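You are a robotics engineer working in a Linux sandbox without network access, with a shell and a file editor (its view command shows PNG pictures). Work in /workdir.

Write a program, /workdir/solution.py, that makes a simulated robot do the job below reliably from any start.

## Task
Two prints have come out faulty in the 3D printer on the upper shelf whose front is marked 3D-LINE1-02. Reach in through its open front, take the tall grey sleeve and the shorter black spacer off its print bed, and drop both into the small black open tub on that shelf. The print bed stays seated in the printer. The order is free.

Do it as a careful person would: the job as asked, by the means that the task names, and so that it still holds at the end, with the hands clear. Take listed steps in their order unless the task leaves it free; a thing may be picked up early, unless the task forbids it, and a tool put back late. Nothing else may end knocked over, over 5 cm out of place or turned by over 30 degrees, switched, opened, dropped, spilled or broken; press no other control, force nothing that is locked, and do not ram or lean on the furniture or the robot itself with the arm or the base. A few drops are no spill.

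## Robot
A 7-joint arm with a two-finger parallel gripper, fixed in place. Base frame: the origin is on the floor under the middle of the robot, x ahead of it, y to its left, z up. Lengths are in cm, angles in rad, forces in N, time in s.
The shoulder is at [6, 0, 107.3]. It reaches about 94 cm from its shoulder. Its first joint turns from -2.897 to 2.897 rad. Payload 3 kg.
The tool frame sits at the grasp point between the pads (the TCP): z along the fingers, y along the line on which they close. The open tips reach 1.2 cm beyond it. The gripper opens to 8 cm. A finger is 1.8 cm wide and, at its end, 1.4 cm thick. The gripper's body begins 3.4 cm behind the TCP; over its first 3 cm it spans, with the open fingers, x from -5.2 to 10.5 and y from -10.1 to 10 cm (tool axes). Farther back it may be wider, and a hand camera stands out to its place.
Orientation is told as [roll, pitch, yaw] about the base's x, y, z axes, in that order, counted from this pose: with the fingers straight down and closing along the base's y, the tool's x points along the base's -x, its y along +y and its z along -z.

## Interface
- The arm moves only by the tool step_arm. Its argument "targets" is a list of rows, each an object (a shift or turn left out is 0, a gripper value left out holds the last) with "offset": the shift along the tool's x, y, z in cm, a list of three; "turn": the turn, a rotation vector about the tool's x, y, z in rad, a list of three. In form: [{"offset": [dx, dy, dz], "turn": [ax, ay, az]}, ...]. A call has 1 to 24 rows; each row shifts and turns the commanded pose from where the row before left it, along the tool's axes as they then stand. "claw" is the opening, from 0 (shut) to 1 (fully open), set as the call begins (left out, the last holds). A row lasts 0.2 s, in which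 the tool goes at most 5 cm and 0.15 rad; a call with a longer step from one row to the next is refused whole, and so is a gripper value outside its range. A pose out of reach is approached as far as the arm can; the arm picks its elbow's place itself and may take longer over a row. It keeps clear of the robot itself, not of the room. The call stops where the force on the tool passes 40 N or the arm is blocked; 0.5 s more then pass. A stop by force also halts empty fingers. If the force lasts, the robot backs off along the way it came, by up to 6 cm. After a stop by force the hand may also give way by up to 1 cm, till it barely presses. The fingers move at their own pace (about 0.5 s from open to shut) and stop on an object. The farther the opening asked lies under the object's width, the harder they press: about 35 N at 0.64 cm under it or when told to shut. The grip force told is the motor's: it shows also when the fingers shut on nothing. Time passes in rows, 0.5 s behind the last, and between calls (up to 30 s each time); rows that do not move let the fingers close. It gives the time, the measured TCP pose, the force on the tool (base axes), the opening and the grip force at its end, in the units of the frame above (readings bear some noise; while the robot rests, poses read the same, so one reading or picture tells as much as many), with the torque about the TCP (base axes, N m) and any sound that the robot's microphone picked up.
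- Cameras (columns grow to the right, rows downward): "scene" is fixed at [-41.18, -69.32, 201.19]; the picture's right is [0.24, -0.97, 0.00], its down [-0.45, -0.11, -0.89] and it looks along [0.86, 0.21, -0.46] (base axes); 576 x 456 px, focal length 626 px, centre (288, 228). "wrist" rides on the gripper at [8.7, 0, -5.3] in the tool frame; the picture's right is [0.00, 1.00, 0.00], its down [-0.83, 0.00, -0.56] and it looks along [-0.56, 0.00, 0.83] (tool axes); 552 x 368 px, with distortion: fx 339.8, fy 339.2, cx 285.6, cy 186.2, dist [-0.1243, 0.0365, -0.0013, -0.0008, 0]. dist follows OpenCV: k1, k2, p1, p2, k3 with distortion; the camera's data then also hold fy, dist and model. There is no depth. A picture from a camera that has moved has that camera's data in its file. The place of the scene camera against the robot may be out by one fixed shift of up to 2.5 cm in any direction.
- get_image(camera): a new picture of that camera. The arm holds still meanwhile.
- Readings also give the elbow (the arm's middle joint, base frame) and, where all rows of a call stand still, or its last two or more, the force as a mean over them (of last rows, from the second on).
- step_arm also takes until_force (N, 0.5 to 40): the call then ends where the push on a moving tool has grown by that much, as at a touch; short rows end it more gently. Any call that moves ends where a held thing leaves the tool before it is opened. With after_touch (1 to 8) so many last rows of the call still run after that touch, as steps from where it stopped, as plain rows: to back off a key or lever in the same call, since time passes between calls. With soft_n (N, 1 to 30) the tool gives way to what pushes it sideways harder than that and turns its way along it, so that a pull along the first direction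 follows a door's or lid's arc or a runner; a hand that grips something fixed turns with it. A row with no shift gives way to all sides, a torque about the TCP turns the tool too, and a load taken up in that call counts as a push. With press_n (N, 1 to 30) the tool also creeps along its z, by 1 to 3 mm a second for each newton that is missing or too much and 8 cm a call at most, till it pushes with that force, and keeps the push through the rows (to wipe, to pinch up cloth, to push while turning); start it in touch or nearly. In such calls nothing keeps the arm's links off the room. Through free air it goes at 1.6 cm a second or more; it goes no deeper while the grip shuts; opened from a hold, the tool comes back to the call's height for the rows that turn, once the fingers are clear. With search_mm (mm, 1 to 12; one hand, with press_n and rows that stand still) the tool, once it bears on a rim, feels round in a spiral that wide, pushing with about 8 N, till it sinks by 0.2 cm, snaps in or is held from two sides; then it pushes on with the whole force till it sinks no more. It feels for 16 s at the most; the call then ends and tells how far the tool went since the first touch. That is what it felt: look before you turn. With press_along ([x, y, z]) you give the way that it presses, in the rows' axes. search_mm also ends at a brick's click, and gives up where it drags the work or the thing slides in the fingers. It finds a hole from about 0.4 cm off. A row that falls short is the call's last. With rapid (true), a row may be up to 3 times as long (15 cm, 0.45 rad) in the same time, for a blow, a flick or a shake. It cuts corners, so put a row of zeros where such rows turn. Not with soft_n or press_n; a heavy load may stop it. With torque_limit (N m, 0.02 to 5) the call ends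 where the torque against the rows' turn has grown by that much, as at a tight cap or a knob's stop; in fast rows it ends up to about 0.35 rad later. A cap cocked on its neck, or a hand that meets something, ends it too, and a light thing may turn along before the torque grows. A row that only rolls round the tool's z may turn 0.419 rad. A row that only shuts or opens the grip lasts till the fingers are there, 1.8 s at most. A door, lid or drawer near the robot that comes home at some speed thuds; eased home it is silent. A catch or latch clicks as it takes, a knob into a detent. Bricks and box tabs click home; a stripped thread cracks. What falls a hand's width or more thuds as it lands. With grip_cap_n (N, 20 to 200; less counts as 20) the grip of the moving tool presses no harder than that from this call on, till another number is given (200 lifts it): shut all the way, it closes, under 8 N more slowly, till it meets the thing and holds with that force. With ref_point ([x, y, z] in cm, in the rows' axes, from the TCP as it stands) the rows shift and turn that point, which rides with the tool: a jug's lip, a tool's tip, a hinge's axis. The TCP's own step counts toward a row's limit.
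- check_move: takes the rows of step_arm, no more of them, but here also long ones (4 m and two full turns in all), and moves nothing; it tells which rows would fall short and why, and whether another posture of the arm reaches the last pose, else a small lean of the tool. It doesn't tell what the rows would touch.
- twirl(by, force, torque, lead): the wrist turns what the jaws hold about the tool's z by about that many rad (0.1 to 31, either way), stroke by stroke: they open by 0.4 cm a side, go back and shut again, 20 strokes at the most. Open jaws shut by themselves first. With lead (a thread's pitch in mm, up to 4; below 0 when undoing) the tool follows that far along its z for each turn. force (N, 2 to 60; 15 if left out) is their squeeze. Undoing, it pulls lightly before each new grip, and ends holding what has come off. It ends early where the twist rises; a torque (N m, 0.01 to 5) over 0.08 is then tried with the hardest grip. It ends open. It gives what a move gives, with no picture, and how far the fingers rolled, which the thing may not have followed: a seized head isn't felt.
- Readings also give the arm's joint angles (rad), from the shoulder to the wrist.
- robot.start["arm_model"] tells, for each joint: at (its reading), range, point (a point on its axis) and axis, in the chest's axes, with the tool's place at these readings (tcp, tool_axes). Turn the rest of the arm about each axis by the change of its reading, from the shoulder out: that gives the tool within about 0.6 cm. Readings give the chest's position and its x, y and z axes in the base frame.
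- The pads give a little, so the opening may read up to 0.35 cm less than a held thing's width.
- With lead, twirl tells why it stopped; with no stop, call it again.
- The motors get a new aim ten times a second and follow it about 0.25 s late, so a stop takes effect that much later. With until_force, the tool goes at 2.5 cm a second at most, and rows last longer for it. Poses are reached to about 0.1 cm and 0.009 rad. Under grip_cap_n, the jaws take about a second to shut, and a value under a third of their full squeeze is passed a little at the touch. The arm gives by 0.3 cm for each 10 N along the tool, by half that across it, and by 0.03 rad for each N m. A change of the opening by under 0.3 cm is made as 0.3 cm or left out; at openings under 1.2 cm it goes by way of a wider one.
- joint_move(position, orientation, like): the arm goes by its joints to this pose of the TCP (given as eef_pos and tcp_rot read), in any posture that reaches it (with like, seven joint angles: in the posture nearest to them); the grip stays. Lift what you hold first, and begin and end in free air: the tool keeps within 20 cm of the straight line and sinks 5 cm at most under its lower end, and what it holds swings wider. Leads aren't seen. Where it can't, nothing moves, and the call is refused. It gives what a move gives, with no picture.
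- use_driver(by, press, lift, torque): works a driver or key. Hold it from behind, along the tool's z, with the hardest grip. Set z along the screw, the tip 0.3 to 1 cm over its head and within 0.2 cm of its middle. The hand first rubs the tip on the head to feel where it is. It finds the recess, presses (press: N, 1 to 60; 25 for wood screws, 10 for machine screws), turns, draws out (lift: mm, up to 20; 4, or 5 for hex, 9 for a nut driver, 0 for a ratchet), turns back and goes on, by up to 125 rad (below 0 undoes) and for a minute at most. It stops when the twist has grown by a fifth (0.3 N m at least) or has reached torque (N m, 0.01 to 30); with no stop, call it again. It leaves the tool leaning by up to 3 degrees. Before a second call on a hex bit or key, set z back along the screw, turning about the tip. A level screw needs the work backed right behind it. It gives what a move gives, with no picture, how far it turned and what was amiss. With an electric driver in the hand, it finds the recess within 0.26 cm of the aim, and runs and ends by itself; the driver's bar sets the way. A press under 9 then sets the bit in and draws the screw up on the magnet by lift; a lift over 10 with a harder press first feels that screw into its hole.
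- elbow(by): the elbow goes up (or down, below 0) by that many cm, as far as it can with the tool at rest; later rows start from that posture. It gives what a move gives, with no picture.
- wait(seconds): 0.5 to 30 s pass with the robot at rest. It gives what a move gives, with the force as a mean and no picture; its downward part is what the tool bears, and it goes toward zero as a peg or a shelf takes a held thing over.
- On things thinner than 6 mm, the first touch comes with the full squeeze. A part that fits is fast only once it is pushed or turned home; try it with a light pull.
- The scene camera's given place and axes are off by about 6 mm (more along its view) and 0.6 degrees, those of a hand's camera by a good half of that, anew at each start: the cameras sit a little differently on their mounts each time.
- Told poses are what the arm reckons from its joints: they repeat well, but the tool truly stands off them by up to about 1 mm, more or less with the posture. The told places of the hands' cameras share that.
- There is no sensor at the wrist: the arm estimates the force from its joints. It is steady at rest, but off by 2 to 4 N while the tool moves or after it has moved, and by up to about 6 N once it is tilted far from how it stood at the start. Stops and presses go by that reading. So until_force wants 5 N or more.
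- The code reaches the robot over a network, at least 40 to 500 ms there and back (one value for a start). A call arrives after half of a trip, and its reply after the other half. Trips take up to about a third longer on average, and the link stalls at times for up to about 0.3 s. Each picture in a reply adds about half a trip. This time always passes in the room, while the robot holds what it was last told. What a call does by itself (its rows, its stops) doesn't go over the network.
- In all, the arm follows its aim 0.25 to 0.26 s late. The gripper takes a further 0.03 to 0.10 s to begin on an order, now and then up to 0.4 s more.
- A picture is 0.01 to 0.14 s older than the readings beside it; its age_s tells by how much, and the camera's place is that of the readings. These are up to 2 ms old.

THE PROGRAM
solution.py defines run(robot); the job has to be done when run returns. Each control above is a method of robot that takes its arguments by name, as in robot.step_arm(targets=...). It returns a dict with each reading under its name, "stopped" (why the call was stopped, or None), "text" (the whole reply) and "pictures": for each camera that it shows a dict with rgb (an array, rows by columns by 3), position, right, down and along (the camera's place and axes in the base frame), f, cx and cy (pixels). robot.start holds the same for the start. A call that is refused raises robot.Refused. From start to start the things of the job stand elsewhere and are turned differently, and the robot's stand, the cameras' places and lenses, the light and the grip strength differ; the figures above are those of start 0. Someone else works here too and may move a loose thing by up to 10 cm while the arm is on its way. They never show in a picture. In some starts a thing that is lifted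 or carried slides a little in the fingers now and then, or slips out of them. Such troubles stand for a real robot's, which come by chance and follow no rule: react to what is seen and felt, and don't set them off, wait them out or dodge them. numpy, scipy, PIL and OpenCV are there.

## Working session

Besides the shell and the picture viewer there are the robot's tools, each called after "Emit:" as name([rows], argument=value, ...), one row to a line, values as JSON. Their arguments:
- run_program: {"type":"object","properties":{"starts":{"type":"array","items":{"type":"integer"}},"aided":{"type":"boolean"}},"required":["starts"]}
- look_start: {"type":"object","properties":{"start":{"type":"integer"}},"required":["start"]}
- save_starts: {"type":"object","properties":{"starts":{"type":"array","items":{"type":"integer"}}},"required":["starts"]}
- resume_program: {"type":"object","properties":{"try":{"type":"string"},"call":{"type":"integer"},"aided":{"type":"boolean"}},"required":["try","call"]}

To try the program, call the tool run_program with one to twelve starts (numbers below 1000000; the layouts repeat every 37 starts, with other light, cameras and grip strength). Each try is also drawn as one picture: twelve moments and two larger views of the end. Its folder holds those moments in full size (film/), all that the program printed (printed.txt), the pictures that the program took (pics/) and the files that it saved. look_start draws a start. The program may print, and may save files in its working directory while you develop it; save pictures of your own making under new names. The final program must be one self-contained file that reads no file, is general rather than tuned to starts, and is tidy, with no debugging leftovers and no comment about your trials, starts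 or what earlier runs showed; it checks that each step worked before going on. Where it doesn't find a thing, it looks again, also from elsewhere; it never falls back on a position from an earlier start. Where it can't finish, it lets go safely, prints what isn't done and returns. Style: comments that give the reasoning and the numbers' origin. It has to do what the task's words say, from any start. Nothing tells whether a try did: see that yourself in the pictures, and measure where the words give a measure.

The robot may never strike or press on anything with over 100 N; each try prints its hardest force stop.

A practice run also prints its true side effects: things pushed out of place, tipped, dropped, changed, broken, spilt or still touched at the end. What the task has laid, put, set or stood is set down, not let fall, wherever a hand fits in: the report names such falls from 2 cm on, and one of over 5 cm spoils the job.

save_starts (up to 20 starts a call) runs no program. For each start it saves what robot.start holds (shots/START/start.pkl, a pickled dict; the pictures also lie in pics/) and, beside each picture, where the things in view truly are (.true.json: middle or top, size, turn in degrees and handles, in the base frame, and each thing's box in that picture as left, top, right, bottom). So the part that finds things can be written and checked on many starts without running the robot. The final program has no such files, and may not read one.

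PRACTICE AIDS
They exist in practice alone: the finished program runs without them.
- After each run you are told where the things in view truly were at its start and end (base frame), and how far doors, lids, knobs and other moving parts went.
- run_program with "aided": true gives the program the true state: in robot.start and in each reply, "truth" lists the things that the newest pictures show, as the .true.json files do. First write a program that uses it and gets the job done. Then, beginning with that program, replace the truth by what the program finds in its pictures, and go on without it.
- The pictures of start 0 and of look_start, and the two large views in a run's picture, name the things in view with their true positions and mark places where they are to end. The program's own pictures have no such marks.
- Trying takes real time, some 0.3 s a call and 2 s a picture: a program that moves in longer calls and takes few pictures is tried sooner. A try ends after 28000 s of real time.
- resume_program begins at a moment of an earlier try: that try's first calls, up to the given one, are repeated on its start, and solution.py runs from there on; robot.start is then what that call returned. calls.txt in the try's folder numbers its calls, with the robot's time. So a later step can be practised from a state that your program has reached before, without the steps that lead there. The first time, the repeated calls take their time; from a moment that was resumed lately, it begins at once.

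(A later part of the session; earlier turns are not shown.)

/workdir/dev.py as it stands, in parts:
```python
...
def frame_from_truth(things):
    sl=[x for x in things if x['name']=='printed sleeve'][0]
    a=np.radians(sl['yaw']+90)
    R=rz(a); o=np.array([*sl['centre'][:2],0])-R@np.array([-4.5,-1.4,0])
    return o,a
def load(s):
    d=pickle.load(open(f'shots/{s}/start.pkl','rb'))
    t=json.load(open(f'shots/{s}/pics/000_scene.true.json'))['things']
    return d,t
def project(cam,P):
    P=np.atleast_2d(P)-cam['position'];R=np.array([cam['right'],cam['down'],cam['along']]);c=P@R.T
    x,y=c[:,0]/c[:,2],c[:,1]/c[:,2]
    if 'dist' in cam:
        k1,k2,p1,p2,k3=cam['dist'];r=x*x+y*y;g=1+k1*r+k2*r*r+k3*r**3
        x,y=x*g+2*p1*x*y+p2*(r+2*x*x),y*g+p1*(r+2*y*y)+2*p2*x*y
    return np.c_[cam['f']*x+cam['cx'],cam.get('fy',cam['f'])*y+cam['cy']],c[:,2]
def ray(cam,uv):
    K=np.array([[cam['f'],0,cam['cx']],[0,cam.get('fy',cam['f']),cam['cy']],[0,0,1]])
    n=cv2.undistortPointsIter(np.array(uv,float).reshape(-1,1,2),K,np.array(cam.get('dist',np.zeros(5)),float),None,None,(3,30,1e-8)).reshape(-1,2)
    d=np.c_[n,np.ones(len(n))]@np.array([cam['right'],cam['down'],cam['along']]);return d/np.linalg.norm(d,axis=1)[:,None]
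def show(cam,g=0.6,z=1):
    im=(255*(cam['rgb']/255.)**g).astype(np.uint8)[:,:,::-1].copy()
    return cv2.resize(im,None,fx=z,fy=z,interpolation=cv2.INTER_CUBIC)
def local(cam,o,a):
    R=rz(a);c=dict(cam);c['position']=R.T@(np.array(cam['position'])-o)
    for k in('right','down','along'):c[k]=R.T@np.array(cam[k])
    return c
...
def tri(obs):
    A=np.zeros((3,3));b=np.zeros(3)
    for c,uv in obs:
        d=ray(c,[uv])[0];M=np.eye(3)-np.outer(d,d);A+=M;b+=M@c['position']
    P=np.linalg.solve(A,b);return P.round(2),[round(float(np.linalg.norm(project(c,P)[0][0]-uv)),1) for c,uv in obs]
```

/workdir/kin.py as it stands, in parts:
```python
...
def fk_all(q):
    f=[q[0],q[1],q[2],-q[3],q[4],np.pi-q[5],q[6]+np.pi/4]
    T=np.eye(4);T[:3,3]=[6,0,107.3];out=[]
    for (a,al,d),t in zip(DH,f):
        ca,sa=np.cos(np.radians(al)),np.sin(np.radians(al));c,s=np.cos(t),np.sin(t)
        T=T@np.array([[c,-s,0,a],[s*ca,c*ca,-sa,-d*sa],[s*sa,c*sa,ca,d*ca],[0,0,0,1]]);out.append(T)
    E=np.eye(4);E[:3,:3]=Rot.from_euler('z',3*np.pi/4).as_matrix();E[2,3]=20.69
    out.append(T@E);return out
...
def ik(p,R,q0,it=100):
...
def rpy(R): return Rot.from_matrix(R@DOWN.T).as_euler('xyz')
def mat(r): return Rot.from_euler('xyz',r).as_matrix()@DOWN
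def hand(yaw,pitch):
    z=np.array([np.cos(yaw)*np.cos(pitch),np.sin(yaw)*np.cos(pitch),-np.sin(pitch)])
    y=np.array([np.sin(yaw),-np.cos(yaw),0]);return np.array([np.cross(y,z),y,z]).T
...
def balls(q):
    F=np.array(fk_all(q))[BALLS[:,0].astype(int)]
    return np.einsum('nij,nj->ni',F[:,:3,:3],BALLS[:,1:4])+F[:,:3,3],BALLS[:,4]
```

View /workdir/view/a.png

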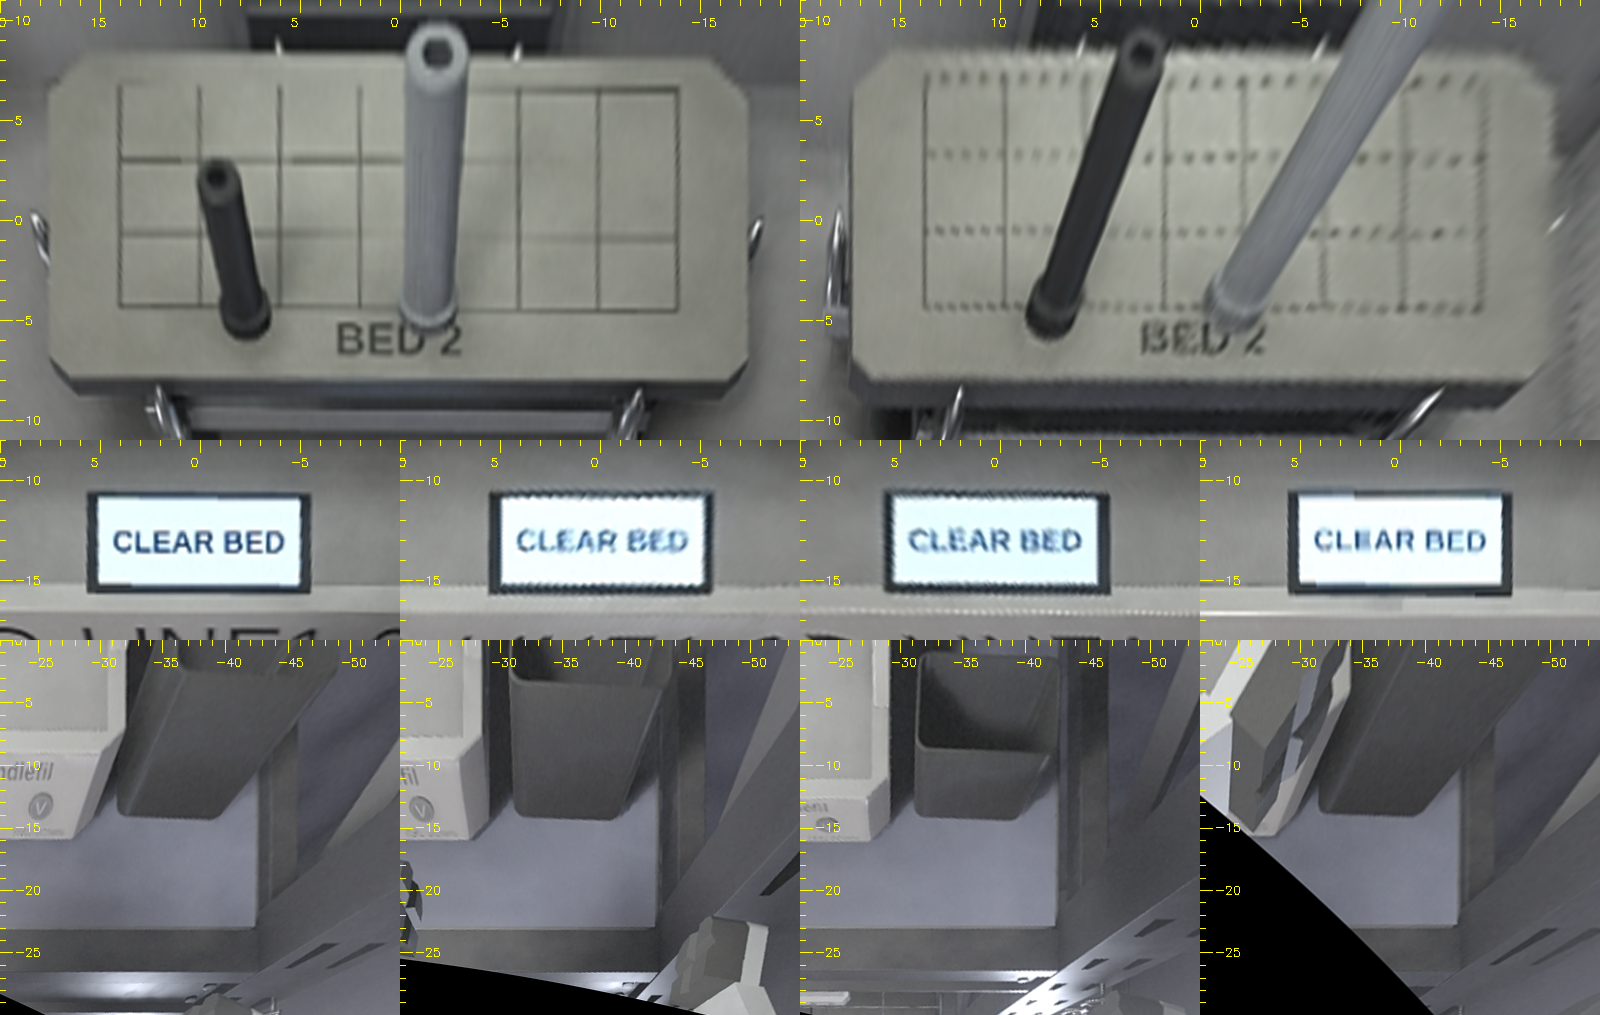

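View /workdir/view/b.png

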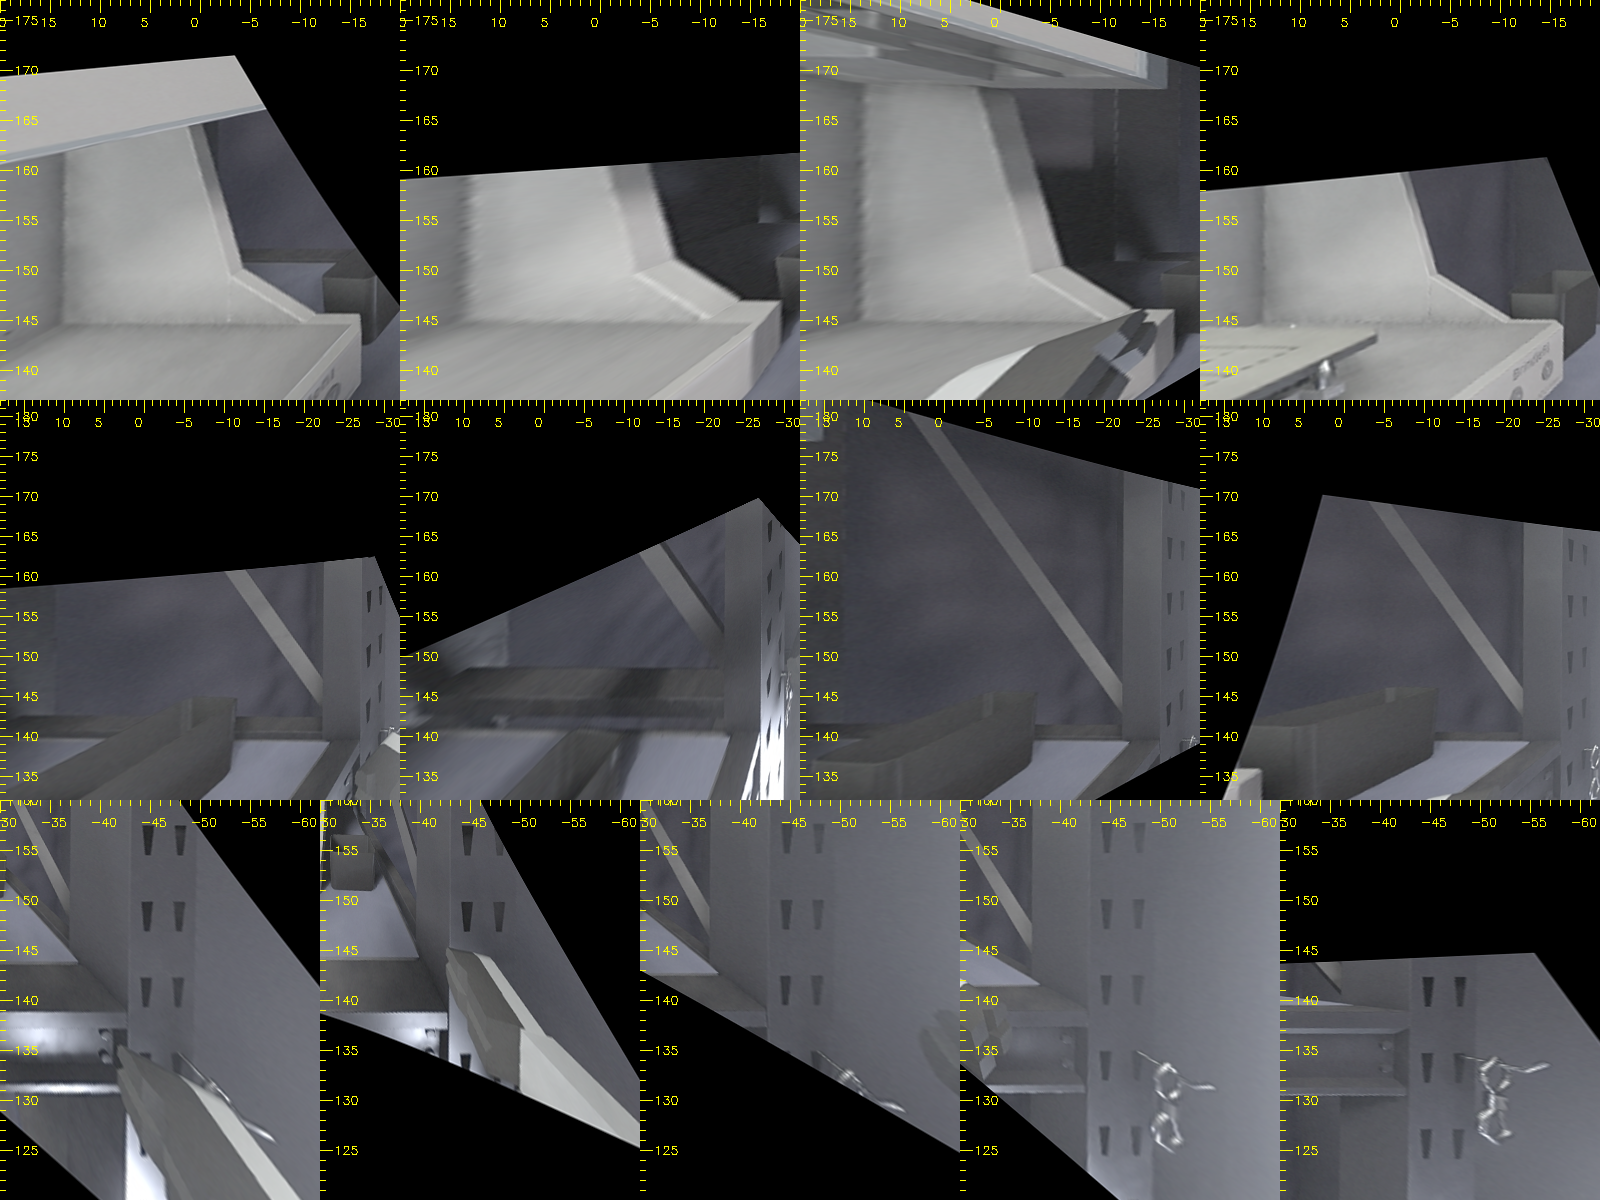

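```bash
cd /workdir; python3 - <<'E'
from dev import *
L=pickle.load(open('runs/004_start23/log.pkl','rb'));d,t=load(23);o,a=frame_from_truth(t)
C=[local(w['pictures']['wrist'],o,a) for w,s in L]
def S(s):
    d,t=load(s);o,a=frame_from_truth(t);return local(d['pictures']['scene'],o,a)
def planes(obs):
    # line through intersection of interpretation planes, assumed vertical
    A=[];b=[]
    for c,uv in obs:
        d=ray(c,[uv])[0];n=np.array([-d[1],d[0]]);n/=np.linalg.norm(n);A.append(n);b.append(n@c['position'][:2])
    x=np.linalg.lstsq(np.array(A),np.array(b),rcond=None)[0];return x.round(1),(np.array(A)@x-b).round(1)
print('bar',planes([(C[10],(505,150)),(C[11],(315,150)),(S(0),(432,150)),(S(1),(455,220)),(S(23),(445,200)),(S(19),(500,140))]))
print('bar top',tri([(S(1),(475,50)),(S(10),(497,17)),(C[11],(316,100))][:2]))
for s,uv in [(1,(475,50)),(10,(497,17)),(13,(430,408)),(23,(435,435))]:
    c=S(s);dd=ray(c,[uv])[0];k=(-50-c['position'][1])/dd[1];print(c['position']+k*dd)
# brace line: planes
def pl(c,p,q):
    r=ray(c,[p,q]);n=np.cross(*r);n/=np.linalg.norm(n);return n,n@c['position']
P=[pl(C[10],(190,0),(310,275)),pl(C[9],(372,0),(380,160)),pl(C[8],(378,4),(398,170)),pl(C[7],(366,4),(410,180))]
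for z in (150,160,170,180):
    A=np.array([n[:2] for n,_ in P]);b=np.array([k-n[2]*z for n,k in P]);print(z,np.linalg.lstsq(A,b,rcond=None)[0])
d,t=load(19);c=d['pictures']['scene']
for uv in [(425,405),(350,410),(490,390),(420,345)]:
    dd=ray(c,[uv])[0]
    print([np.round(c['position']+dd*(z-c['position'][2])/dd[2],0) for z in (170,160,150,140,120,100)])
for s in (1,8):
    pass
ims=[show(L[i][1]['pictures']['scene']) for i in (0,2,6,9,12,13)]
cv2.imwrite('view/a.png',np.vstack([np.hstack(ims[:3]),np.hstack(ims[3:])]))
E
```

```text
bar (array([-36. , -53.1]), array([ 0.8,  0.8,  0.5, -1.3,  0.5, -0.7]))
bar top (array([-43.27, -34.68, 201.53]), [2.3, 2.8])
[-36.18704884 -50.         199.84302232]
[-38.49415564 -50.         199.44882721]
[-35.40081684 -50.         100.44642765]
[-37.38195792 -50.         100.68721175]
150 [-13.87149191 -45.60705574]
160 [ -6.81668007 -45.75782689]
170 [  0.23813178 -45.90859803]
180 [  7.29294362 -46.05936917]
[array([-13.,  21., 170.]), array([-11.,  15., 160.]), array([ -8.,  10., 150.]), array([ -6.,   5., 140.]), array([ -2.,  -6., 120.]), array([  3., -17., 100.])]
[array([ -9.,  27., 170.]), array([ -6.,  23., 160.]), array([ -3.,  19., 150.]), array([ -0.,  15., 140.]), array([  6.,   8., 120.]), array([ 13.,  -0., 100.])]
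[array([-15.,  15., 170.]), array([-14.,   8., 160.]), array([-12.,   1., 150.]), array([-10.,  -6., 140.]), array([ -7., -20., 120.]), array([ -4., -34., 100.])]
[array([ -8.,  16., 170.]), array([ -5.,  10., 160.]), array([ -1.,   4., 150.]), array([  2.,  -3., 140.]), array([  9., -16., 120.]), array([ 16., -29., 100.])]
```

View /workdir/runs/004_start23/film.png

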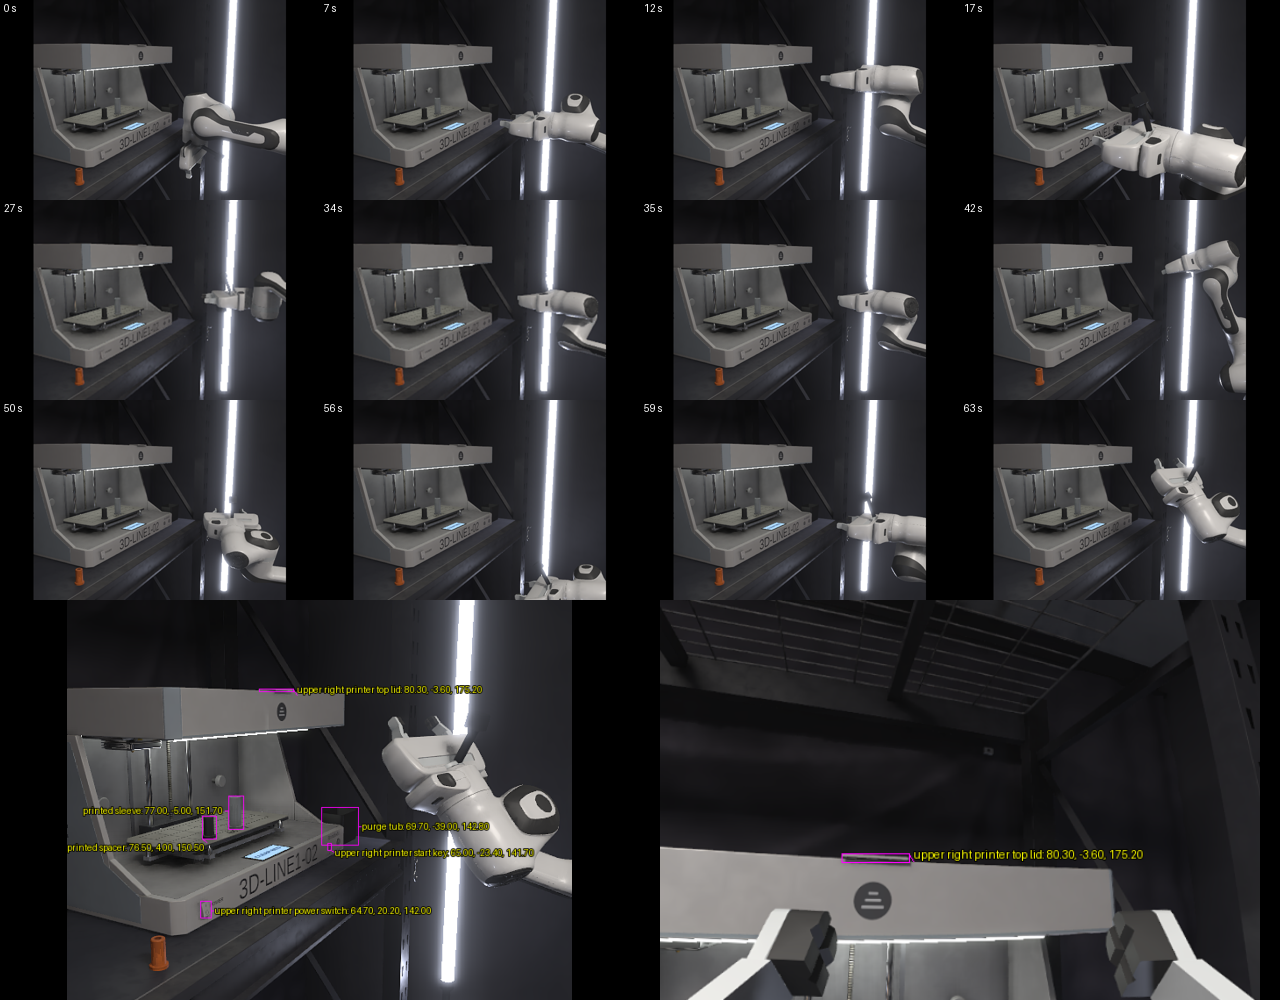

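```bash
cd /workdir; python3 - <<'E'
from dev import *; from kin import *
import re
L=pickle.load(open('runs/004_start23/log.pkl','rb'))
Q=[eval(x) for x in re.findall(r'joint angles: (\[.*?\])',open('runs/004_start23/printed.txt').read())]
def ov(c,q,z=3,shift=(0,0)):
    im=show(c,0.55,z);b,r=balls(q);uv,dd=project(c,b)
    for p,k,d in zip(uv,r,dd):cv2.circle(im,tuple(((p+.5+shift)*z).astype(int).tolist()),int(k*c['f']/d*z),(0,255,0),1)
    T=fk_all(q)[-1];m=project(c,T[:3,3]-10*T[:3,2])[0][0]*z
    x,y=int(np.clip(m[0]-400,0,im.shape[1]-800)),int(np.clip(m[1]-330,0,im.shape[0]-660))
    return im[y:y+660,x:x+800]
ims=[ov(L[i][1]['pictures']['scene'],Q[i]) for i in (3,4)]
for s in (4,20):
    d,t=load(s);ims.append(ov(d['pictures']['scene'],d['joint angles']))
cv2.imwrite('view/a.png',np.vstack([np.hstack(ims[:2]),np.hstack(ims[2:])]))
E
```

```text
(no output)
```

View /workdir/view/a.png

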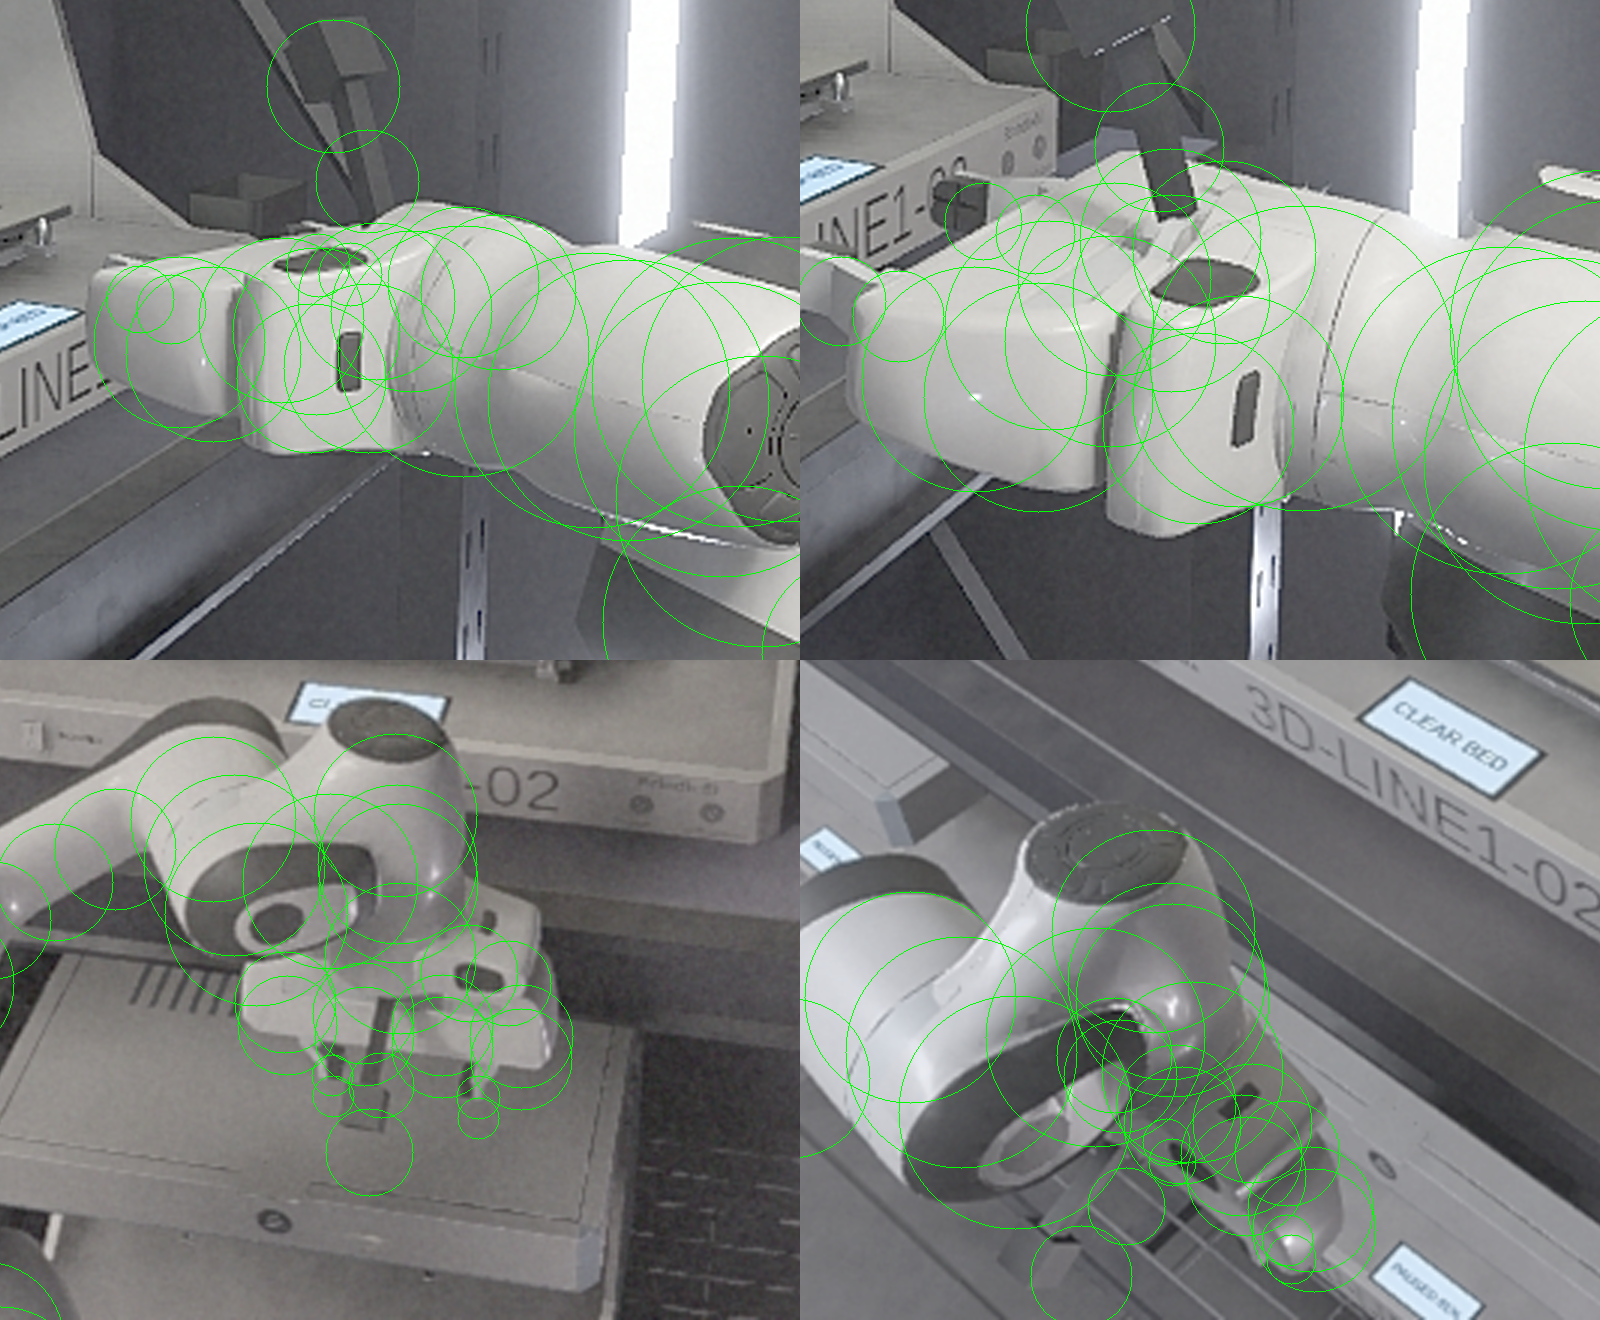

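```bash
cd /workdir; cat >> kin.py <<'E'
def rows_for(T0,Ts):
    rows=[]
    for T in Ts:
        rows.append({'offset':(T0[:3,:3].T@(T[:3,3]-T0[:3,3])).tolist(),'turn':Rot.from_matrix(T0[:3,:3].T@T[:3,:3]).as_rotvec().tolist()});T0=T
    return rows
def pose(p,R):
    T=np.eye(4);T[:3,:3]=R;T[:3,3]=p;return T
def line(A,B,ds=3.,da=0.12):
    w=Rot.from_matrix(A[:3,:3].T@B[:3,:3]).as_rotvec();n=int(max(1,np.ceil(np.linalg.norm(B[:3,3]-A[:3,3])/ds),np.ceil(np.linalg.norm(w)/da)))
    return [pose(A[:3,3]+(B[:3,3]-A[:3,3])*k/n,A[:3,:3]@Rot.from_rotvec(w*k/n).as_matrix()) for k in range(1,n+1)]
E
cat > exp2.py <<'E'

import pickle
def rz(a):
    c,s=np.cos(a),np.sin(a); return np.array([[c,-s,0],[s,c,0],[0,0,1.]])
def run(robot):
    sl=[x for x in robot.start['truth'] if x['name']=='printed sleeve'][0] if isinstance(robot.start['truth'],list) else [x for x in robot.start['truth']['things'] if x['name']=='printed sleeve'][0]
    a=np.radians(sl['yaw']+90);o=np.array([*sl['centre'][:2],0])-rz(a)@np.array([-4.5,-1.4,0])
    S={'r':robot.start};log=[];pics=[]
    def cur(): return pose(S['r']['eef_pos'],mat(S['r']['tcp_rot']))
    def go(Ts,n=3):
        for i in range(0,len(Ts),n):
            q0=S['r']['joint angles']
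            S['r']=r=robot.step_arm(targets=rows_for(cur(),Ts[i:i+n]))
            log.append((q0,Ts[i:i+n],r['joint angles']))
            print(r['clock'],r['stopped'],np.round(np.array(r['eef_pos'])-Ts[i:i+n][-1][:3,3],2),r['joint angles'],r['force'],list(r.get('pictures',{})))
            if r['stopped']: raise SystemExit
    def P(u,v,z,yw,pt): return pose(o+rz(a)@np.array([u,v,z]),hand(a+np.radians(yw),np.radians(pt)))
    def pic(): pics.append(robot.get_image(camera='wrist')['pictures']['wrist']);pickle.dump((log,pics),open('log.pkl','wb'))
    T=cur();T[:3,3]+=rz(a)@np.array([-6,0,14]);go(line(cur(),T))
    q=np.array(S['r']['joint angles']);q1=q.copy();q1[6]=-3.0;q1[4]=0
    go([fk_all(q+(q1-q)*f)[-1] for f in np.linspace(0,1,36)[1:]],6);pic()
    T=cur();T2=T.copy();T2[:3,:3]=T[:3,:3]@Rot.from_rotvec([0,-0.6,0]).as_matrix();go(line(cur(),T2));pic();go(line(cur(),T))
    print('hub');go(line(cur(),P(-30,5,163,10,30)));pic()
    for w in [(-20,0,157,0,25),(-20,8,157,0,25),(-20,-15,157,0,25),(-24,-24,160,-35,30),(-20,0,157,0,25)]:
        print(w);go(line(cur(),P(*w)));pic()
    for by in (-4,4,4):
        S['r']=r=robot.elbow(by=by);print('elbow',by,r['text'])
        go([cur()]*3)
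    pic()
E
cat kin.py exp2.py > solution.py; python3 - <<'E'
# dry run with a minimum-norm arm to be sure the experiment stays off the shelf
from dev import *; import solution as S
from kin import *
for s in (19,14):
    d,t=load(s);o,a=frame_from_truth(t);d['truth']=t
    class R:
        start=d;q=np.array(d['joint angles']);m=[]
        def step_arm(s,targets):
            T=fk_all(s.q)[-1]
            for r in targets:
                T=T@pose(r['offset'],Rot.from_rotvec(r['turn']).as_matrix());q=ik(T[:3,3],T[:3,:3],s.q)
                if q is None: print('FAIL');continue
                s.q=q;b,k=balls(q);l=(b-o)@rz(a)
                s.m.append((np.hypot(np.maximum(-26.5-l[:,0],0),np.maximum(np.abs(l[:,2]-134.7)-4.2,0))-k).min())
            return {'clock':round(min(s.m),1),'stopped':None,'eef_pos':T[:3,3],'tcp_rot':rpy(T[:3,:3]),'joint angles':s.q.round(2),'force':0,'text':''}
        def get_image(s,camera):return {'pictures':{'wrist':0}}
        def elbow(s,by):return s.step_arm([])
    S.run(R())
E
```

```text
4.3 None [-0.02 -0.03  0.04] [ 1.13 -0.41  0.13  1.69  0.05  1.86  1.26] 0 []
4.3 None [ 0. -0. -0.] [ 1.14 -0.29  0.18  1.37  0.06  2.06  1.34] 0 []
4.3 None [ 0. -0. -0.] [ 1.25 -0.29  0.1   1.37  0.02  2.06  0.62] 0 []
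4.3 None [-0.  0.  0.] [ 1.35 -0.28  0.03  1.37 -0.01  2.06 -0.1 ] 0 []
4.3 None [-0.  0.  0.] [ 1.45 -0.28 -0.04  1.37 -0.04  2.06 -0.82] 0 []
4.3 None [-0.  0.  0.] [ 1.56 -0.29 -0.11  1.37 -0.07  2.06 -1.54] 0 []
4.3 None [-0.  0.  0.] [ 1.66 -0.29 -0.18  1.37 -0.11  2.07 -2.26] 0 []
4.3 None [-0.  0.  0.] [ 1.75 -0.3  -0.24  1.37 -0.14  2.07 -2.86] 0 []
4.3 None [-0.  0.  0.] [ 1.69  0.05 -0.37  0.92  0.04  2.53 -2.95] 0 []
FAIL
4.3 None [-0. -0. -0.] [ 1.62  0.22 -0.41  0.69  0.13  2.72 -2.99] 0 []
4.3 None [-0. -0. -0.] [ 1.8  -0.19 -0.33  1.23 -0.09  2.22 -2.88] 0 []
4.3 None [-0. -0. -0.] [ 1.81 -0.3  -0.29  1.37 -0.15  2.07 -2.85] 0 []
hub
4.3 None [-0. -0. -0.] [ 1.77 -0.4  -0.18  1.39 -0.37  2.   -2.66] 0 []
4.3 None [-0. -0. -0.] [ 1.71 -0.47 -0.07  1.4  -0.6   1.94 -2.5 ] 0 []
4.3 None [-0. -0. -0.] [ 1.63 -0.51  0.02  1.43 -0.82  1.88 -2.35] 0 []
4.3 None [-0. -0. -0.] [ 1.53 -0.54  0.09  1.44 -1.04  1.82 -2.2 ] 0 []
(-20, 0, 157, 0, 25)
4.3 None [-0. -0. -0.] [ 1.51 -0.68 -0.01  1.68 -1.11  1.71 -2.14] 0 []
4.3 None [ 0. -0. -0.] [ 1.49 -0.75 -0.08  1.81 -1.17  1.64 -2.09] 0 []
(-20, 8, 157, 0, 25)
4.3 None [-0. -0. -0.] [ 1.5  -0.55 -0.07  1.68 -1.15  1.62 -2.03] 0 []
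(-20, -15, 157, 0, 25)
4.3 None [-0. -0. -0.] [ 1.49 -0.76 -0.08  1.82 -1.17  1.64 -2.1 ] 0 []
4.3 None [-0. -0. -0.] [ 1.47 -0.96 -0.09  1.91 -1.19  1.67 -2.2 ] 0 []
4.3 None [-0. -0. -0.] [ 1.46 -1.07 -0.09  1.94 -1.2   1.69 -2.29] 0 []
(-24, -24, 160, -35, 30)
4.3 None [-0. -0. -0.] [ 1.3  -0.98 -0.02  1.83 -1.22  1.88 -2.22] 0 []
4.3 None [-0. -0. -0.] [ 1.14 -0.88  0.02  1.71 -1.27  2.06 -2.19] 0 []
(-20, 0, 157, 0, 25)
4.3 None [-0. -0. -0.] [ 1.25 -0.85  0.02  1.75 -1.2   1.95 -2.14] 0 []
4.3 None [-0. -0. -0.] [ 1.35 -0.8  -0.    1.79 -1.16  1.8  -2.11] 0 []
4.3 None [-0. -0. -0.] [ 1.44 -0.74 -0.06  1.82 -1.15  1.62 -2.1 ] 0 []
elbow -4 
4.3 None [0. 0. 0.] [ 1.44 -0.74 -0.06  1.82 -1.15  1.62 -2.1 ] 0 []
elbow 4 
4.3 None [0. 0. 0.] [ 1.44 -0.74 -0.06  1.82 -1.15  1.62 -2.1 ] 0 []
elbow 4 
4.3 None [0. 0. 0.] [ 1.44 -0.74 -0.06  1.82 -1.15  1.62 -2.1 ] 0 []
3.4 None [-0.01  0.02 -0.04] [-0.07 -0.47 -0.09  1.74 -0.04  1.87 -0.17] 0 []
3.4 None [-0.  0. -0.] [-0.07 -0.42 -0.09  1.48 -0.04  2.08 -0.18] 0 []
3.4 None [-0.  0. -0.] [ 0.04 -0.43 -0.15  1.48 -0.06  2.08 -0.63] 0 []
3.4 None [ 0.  0. -0.] [ 0.14 -0.43 -0.21  1.48 -0.09  2.08 -1.08] 0 []
3.4 None [ 0.  0. -0.] [ 0.25 -0.44 -0.28  1.48 -0.11  2.09 -1.52] 0 []
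3.4 None [ 0.  0. -0.] [ 0.37 -0.46 -0.34  1.48 -0.14  2.09 -1.96] 0 []
3.4 None [ 0.  0. -0.] [ 0.49 -0.48 -0.4   1.47 -0.17  2.1  -2.4 ] 0 []
3.4 None [ 0.  0. -0.] [ 0.6  -0.5  -0.45  1.47 -0.21  2.11 -2.76] 0 []
3.4 None [-0.  0. -0.] [ 0.62 -0.19 -0.69  1.14  0.01  2.49 -2.89] 0 []
3.3 None [-0.  0. -0.] [ 0.52  0.1  -0.89  0.9   0.16  2.78 -3.11] 0 []
3.3 None [-0.  0. -0.] [ 0.71 -0.32 -0.65  1.25 -0.09  2.36 -2.8 ] 0 []
3.3 None [-0.  0. -0.] [ 0.69 -0.53 -0.49  1.47 -0.24  2.12 -2.72] 0 []
hub
3.3 None [-0. -0. -0.] [ 0.73 -0.58 -0.41  1.45 -0.32  1.89 -2.78] 0 []
3.3 None [-0. -0.  0.] [ 0.78 -0.63 -0.37  1.49 -0.39  1.61 -2.85] 0 []
3.3 None [-0. -0. -0.] [ 0.83 -0.66 -0.36  1.54 -0.46  1.28 -2.92] 0 []
3.3 None [-0. -0. -0.] [ 0.86 -0.66 -0.37  1.55 -0.48  1.17 -2.95] 0 []
(-20, 0, 157, 0, 25)
3.3 None [-0. -0. -0.] [ 0.82 -0.63 -0.47  1.67 -0.55  0.95 -2.9 ] 0 []
3.3 None [-0.  0. -0.] [ 0.8  -0.58 -0.54  1.72 -0.58  0.81 -2.85] 0 []
(-20, 8, 157, 0, 25)
3.3 None [-0.  0. -0.] [ 0.77 -0.51 -0.42  1.71 -0.62  0.83 -2.71] 0 []
(-20, -15, 157, 0, 25)
3.3 None [-0.  0. -0.] [ 0.79 -0.58 -0.55  1.72 -0.58  0.81 -2.86] 0 []
3.3 None [-0.  0. -0.] [ 0.84 -0.63 -0.69  1.67 -0.53  0.82 -3.03] 0 []
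3.3 None [-0.  0. -0.] [ 0.9  -0.65 -0.8   1.61 -0.5   0.84 -3.13] 0 []
(-24, -24, 160, -35, 30)
3.3 None [-0.  0. -0.] [ 0.71 -0.53 -0.74  1.53 -0.59  0.92 -2.93] 0 []
3.3 None [-0.  0. -0.] [ 0.57 -0.4  -0.72  1.39 -0.66  1.06 -2.76] 0 []
(-20, 0, 157, 0, 25)
3.3 None [-0.  0. -0.] [ 0.61 -0.51 -0.61  1.54 -0.67  0.99 -2.77] 0 []
3.3 None [-0.  0. -0.] [ 0.69 -0.56 -0.55  1.65 -0.64  0.91 -2.8 ] 0 []
3.3 None [-0.  0. -0.] [ 0.8  -0.58 -0.54  1.72 -0.58  0.81 -2.85] 0 []
elbow -4 
3.3 None [0. 0. 0.] [ 0.8  -0.58 -0.54  1.72 -0.58  0.81 -2.85] 0 []
elbow 4 
3.3 None [0. 0. 0.] [ 0.8  -0.58 -0.54  1.72 -0.58  0.81 -2.85] 0 []
elbow 4 
3.3 None [0. 0. 0.] [ 0.8  -0.58 -0.54  1.72 -0.58  0.81 -2.85] 0 []
```

```bash
cd /workdir; sed -i 's/\[0,-0.6,0\]/[0,-0.4,0]/' exp2.py; cat kin.py exp2.py > solution.py
```

```text
(no output)
```

Emit:
run_program(starts=[19,14], aided=true)

```text
start 19: the program ran to its end; ended at 44 s after 42 calls; force stops 0; side effects: none; picture: runs/005_start19/film.png
truly, at the start (base frame, cm): printed sleeve middle [47.0, 20.0, 151.7], turned -90.0 degrees; purge tub middle [41.8, -14.9, 142.8], turned -64.0 degrees; printed spacer middle [46.5, 29.0, 150.5], turned -90.0 degrees; upper right printer power switch middle [34.7, 45.2, 142.0], turned to 11.0 degrees (shut -11.0, open 11.0); printed spacer middle [32.0, 58.0, 140.9], turned -90.0 degrees; print bed middle [51.5, 21.4, 148.1], turned -90.0 degrees; upper right printer start key middle [35.0, 1.6, 141.7], slid to -0.0 (shut 0.0, open 0.2); upper right printer bed lift middle [55.1, 21.4, 146.6], slid to -0.0 (shut -0.2, open 16.9)
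truly, at the end (base frame, cm): printed sleeve middle [47.0, 20.0, 151.7], turned -90.0 degrees; purge tub middle [41.8, -14.9, 142.8], turned -64.0 degrees; printed spacer middle [46.5, 29.0, 150.5], turned -90.0 degrees; print bed middle [51.5, 21.4, 148.1], turned -90.0 degrees; upper right printer middle [51.5, 21.4, 157.2], turned -90.0 degrees; upper right printer start key middle [35.0, 1.6, 141.7], slid to -0.0 (shut 0.0, open 0.2); upper right printer bed lift middle [55.1, 21.4, 146.6], slid to -0.0 (shut -0.2, open 16.9); upper right printer top lid middle [50.3, 21.4, 175.2], turned to -0.0 degrees (shut 0.0, open 100.0); upper right printer power switch middle [34.7, 45.2, 142.0], turned to 11.0 degrees (shut -11.0, open 11.0); printed spacer middle [32.0, 58.0, 140.9], turned -90.0 degrees
truly, parts that move: upper right printer power switch turns from -11 (shut) to 11 (open) degrees: 11 at the start, 11 to 11 on the way, 11 at the end; upper right printer start key slides from 0 (shut) to 2 (open) mm: -0 at the start, -0 to -0 on the way, -0 at the end; upper right printer bed lift slides from -2 (shut) to 169 (open) mm: -0 at the start, -0 to -0 on the way, -0 at the end; upper right printer top lid turns from 0 (shut) to 100 (open) degrees: -0 at the start, -0 to -0 on the way, -0 at the end; upper right printer bed-down key slides from 0 (shut) to 2 (open) mm: -0 at the start, -0 to -0 on the way, -0 at the end
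.436, -0.951, -0.08, 1.911, -1.166, 1.644, -2.21] [-4.2, 3.0, 3.6] []
29.6 None [ 0.05 -0.05 -0.06] [1.429, -1.07, -0.093, 1.946, -1.183, 1.667, -2.293] [-1.6, 3.7, 2.2] []
(-24, -24, 160, -35, 30)
30.9 None [-0.15  0.01  0.06] [1.265, -0.981, -0.019, 1.833, -1.201, 1.859, -2.227] [-2.1, 2.0, 2.9] []
32.1 None [-0.01 -0.02 -0.03] [1.089, -0.885, 0.021, 1.709, -1.239, 2.03, -2.203] [-2.2, 3.6, 2.6] []
(-20, 0, 157, 0, 25)
33.5 None [0.02 0.03 0.02] [1.189, -0.848, 0.033, 1.756, -1.18, 1.922, -2.154] [-1.5, 0.4, 4.4] []
34.8 None [-0.03 -0.01 -0.03] [1.306, -0.81, 0.003, 1.798, -1.14, 1.77, -2.117] [-3.3, 2.3, 2.3] []
36.0 None [ 0.06 -0.06  0.04] [1.403, -0.742, -0.052, 1.815, -1.122, 1.597, -2.112] [-2.8, 2.6, 2.3] []
elbow -4 clock: 38.4
eef_pos: [31.56, 21.32, 156.96]
tcp_rot: [0.002, 1.132, -3.14]
force: [-1.4, 2.3, 3.7]
torque: [-0.26, 0.41, -0.32]
grip_width: 8.01
finger_force: 0.0
joint angles: [1.831, -0.777, -0.178, 1.799, -1.358, 1.836, -2.046]
elbow: [11.61, -15.4, 135.49]
out of reach, approached as far as the arm can: row 1
the forearm leant on something, up to 42 N
chest position: [0.01, -0.0, 107.29]
chest axes: [[1.0, 0.0, 0.0001], [0.0, 1.0, 0.0], [-0.0001, 0.0, 1.0]]
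stops so far: 1
stopped: the arm was blocked (forearm on something outside); the commanded pose is now the measured one
39.6 None [0.   0.   0.01] [1.831, -0.777, -0.178, 1.799, -1.358, 1.834, -2.046] [-1.4, 2.5, 3.8] []
elbow 4 clock: 40.8
eef_pos: [31.56, 21.32, 156.96]
tcp_rot: [0.002, 1.132, -3.14]
force: [-2.3, 2.6, 2.2]
torque: [-0.37, 0.19, -0.33]
grip_width: 8.01
finger_force: 0.1
joint angles: [1.492, -0.749, -0.082, 1.813, -1.171, 1.642, -2.094]
elbow: [5.5, -15.49, 136.09]
out of reach, approached as far as the arm can: row 1
chest position: [0.01, -0.0, 107.29]
chest axes: [[1.0, 0.0, 0.0], [0.0, 1.0, 0.0], [0.0, 0.0, 1.0]]
stops so far: 1
42.2 None [ 0.01 -0.01  0.01] [1.494, -0.749, -0.082, 1.813, -1.173, 1.642, -2.094] [-2.2, 2.6, 2.1] []
elbow 4 clock: 43.0
eef_pos: [31.57, 21.31, 156.97]
tcp_rot: [0.002, 1.132, -3.14]
force: [-2.2, 2.7, 2.2]
torque: [-0.38, 0.2, -0.34]
grip_width: 8.01
finger_force: 0.1
joint angles: [1.494, -0.749, -0.082, 1.813, -1.173, 1.642, -2.094]
elbow: [5.5, -15.49, 136.09]
out of reach, approached as far as the arm can: row 1
chest position: [0.02, -0.0, 107.29]
chest axes: [[1.0, 0.0, 0.0], [0.0, 1.0, 0.0], [0.0, 0.0, 1.0]]
stops so far: 1
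44.2 None [0. 0. 0.] [1.494, -0.749, -0.082, 1.813, -1.173, 1.642, -2.094] [-2.3, 2.6, 2.1] []

start 14: the program ran to its end; ended at 46 s after 42 calls; force stops 0; side effects: none; picture: runs/005_start14/film.png
truly, at the start (base frame, cm): printed sleeve middle [72.0, -5.0, 151.7], turned -90.0 degrees; purge tub middle [67.4, -41.4, 142.8], turned 31.0 degrees; printed spacer middle [71.5, 4.0, 150.5], turned -90.0 degrees; upper right printer start key middle [60.0, -23.4, 141.7], slid to -0.0 (shut 0.0, open 0.2); upper right printer bed-down key middle [60.0, -28.2, 141.7], slid to -0.0 (shut 0.0, open 0.2); upper right printer power switch middle [59.7, 20.2, 142.0], turned to 11.0 degrees (shut -11.0, open 11.0); print bed middle [76.5, -3.6, 148.1], turned -90.0 degrees; upper right printer bed lift middle [80.1, -3.6, 146.6], slid to -0.0 (shut -0.2, open 16.9); upper right printer middle [76.5, -3.6, 157.2], turned -90.0 degrees; printed spacer middle [57.0, 33.0, 140.9], turned -90.0 degrees
truly, at the end (base frame, cm): printed sleeve middle [72.0, -5.0, 151.7], turned -90.0 degrees; purge tub middle [67.4, -41.4, 142.8], turned 31.0 degrees; printed spacer middle [71.5, 4.0, 150.5], turned -90.0 degrees; print bed middle [76.5, -3.6, 148.1], turned -90.0 degrees; upper right printer middle [76.5, -3.6, 157.2], turned -90.0 degrees; upper right printer start key middle [60.0, -23.4, 141.7], slid to -0.0 (shut 0.0, open 0.2); upper right printer bed lift middle [80.1, -3.6, 146.6], slid to -0.0 (shut -0.2, open 16.9); upper right printer top lid middle [75.3, -3.6, 175.2], turned to -0.0 degrees (shut 0.0, open 100.0); upper right printer power switch middle [59.7, 20.2, 142.0], turned to 11.0 degrees (shut -11.0, open 11.0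); upper right printer bed-down key middle [60.0, -28.2, 141.7], slid to -0.0 (shut 0.0, open 0.2)
truly, parts that move: upper right printer start key slides from 0 (shut) to 2 (open) mm: -0 at the start, -0 to -0 on the way, -0 at the end; upper right printer bed-down key slides from 0 (shut) to 2 (open) mm: -0 at the start, -0 to -0 on the way, -0 at the end; upper right printer power switch turns from -11 (shut) to 11 (open) degrees: 11 at the start, 11 to 11 on the way, 11 at the end; upper right printer bed lift slides from -2 (shut) to 169 (open) mm: -0 at the start, -0 to -0 on the way, -0 at the end; upper right printer top lid turns from 0 (shut) to 100 (open) degrees: -0 at the start, -0 to -0 on the way, -0 at the end
8, 157, 0, 25)
27.1 None [ 0.04 -0.12 -0.01] [0.651, -0.492, -0.351, 1.719, -0.538, 0.803, -2.754] [3.3, -1.3, -0.8] []
(-20, -15, 157, 0, 25)
28.5 None [0.04 0.08 0.05] [0.684, -0.548, -0.497, 1.723, -0.471, 0.784, -2.923] [3.5, 0.6, 0.2] []
29.8 None [-0.07  0.04 -0.03] [0.738, -0.585, -0.653, 1.679, -0.412, 0.792, -3.089] [3.5, 0.0, -0.1] []
30.8 None [ 0.07 -0.01 -0.01] [0.798, -0.593, -0.771, 1.616, -0.374, 0.805, -3.206] [3.8, 0.6, 0.0] []
(-24, -24, 160, -35, 30)
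32.3 None [-0.02 -0.    0.01] [0.595, -0.489, -0.695, 1.539, -0.482, 0.885, -2.976] [2.5, 1.1, -0.4] []
33.5 None [-0.05  0.01 -0.03] [0.452, -0.367, -0.656, 1.4, -0.579, 1.03, -2.793] [1.4, 1.0, -0.8] []
(-20, 0, 157, 0, 25)
35.0 None [ 0.08  0.   -0.01] [0.524, -0.48, -0.564, 1.552, -0.609, 0.958, -2.791] [1.5, -1.0, -0.2] []
36.2 None [-0.09  0.03 -0.05] [0.602, -0.543, -0.513, 1.663, -0.562, 0.873, -2.836] [3.6, -1.7, -0.7] []
37.5 None [-0.04 -0.02  0.01] [0.709, -0.553, -0.499, 1.721, -0.497, 0.798, -2.902] [3.9, -2.4, 0.9] []
elbow -4 clock: 39.2
eef_pos: [56.46, -3.66, 157.03]
tcp_rot: [-0.003, 1.129, 3.14]
force: [2.5, -0.7, 0.7]
torque: [-0.02, 0.09, -0.29]
grip_width: 8.0
finger_force: 0.0
joint angles: [1.264, -0.777, -0.672, 1.672, -1.025, 1.044, -2.649]
elbow: [5.59, -18.29, 134.4]
chest position: [-0.0, -0.02, 107.31]
chest axes: [[1.0, 0.0, 0.0], [0.0, 1.0, 0.0001], [0.0, -0.0001, 1.0]]
40.5 None [0.   0.04 0.  ] [1.262, -0.777, -0.674, 1.672, -1.023, 1.042, -2.651] [2.6, -0.5, 0.7] []
elbow 4 clock: 42.1
eef_pos: [56.46, -3.63, 157.05]
tcp_rot: [-0.003, 1.129, 3.141]
force: [2.0, -0.5, -0.3]
torque: [0.01, 0.01, -0.36]
grip_width: 8.0
finger_force: 0.0
joint angles: [0.719, -0.555, -0.503, 1.719, -0.506, 0.801, -2.896]
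elbow: [0.69, -9.91, 138.01]
chest position: [-0.01, -0.0, 107.31]
chest axes: [[1.0, 0.0, 0.0], [0.0, 1.0, -0.0001], [0.0, 0.0001, 1.0]]
43.3 None [-0.02  0.01  0.04] [0.719, -0.557, -0.504, 1.719, -0.508, 0.801, -2.894] [2.0, -0.6, -0.4] []
elbow 4 clock: 44.5
eef_pos: [56.48, -3.61, 157.07]
tcp_rot: [-0.005, 1.129, 3.14]
force: [3.3, -0.3, -1.1]
torque: [0.12, -0.16, -0.33]
grip_width: 8.0
finger_force: 0.1
joint angles: [0.55, -0.515, -0.412, 1.728, -0.363, 0.764, -2.978]
elbow: [0.09, -7.5, 138.5]
out of reach, approached as far as the arm can: row 1
chest position: [-0.01, -0.01, 107.31]
chest axes: [[1.0, 0.0, 0.0], [0.0, 1.0, 0.0], [0.0, 0.0, 1.0]]
45.7 None [-0.01  0.    0.  ] [0.55, -0.515, -0.412, 1.728, -0.363, 0.764, -2.978] [3.2, -0.3, -1.1] []
```

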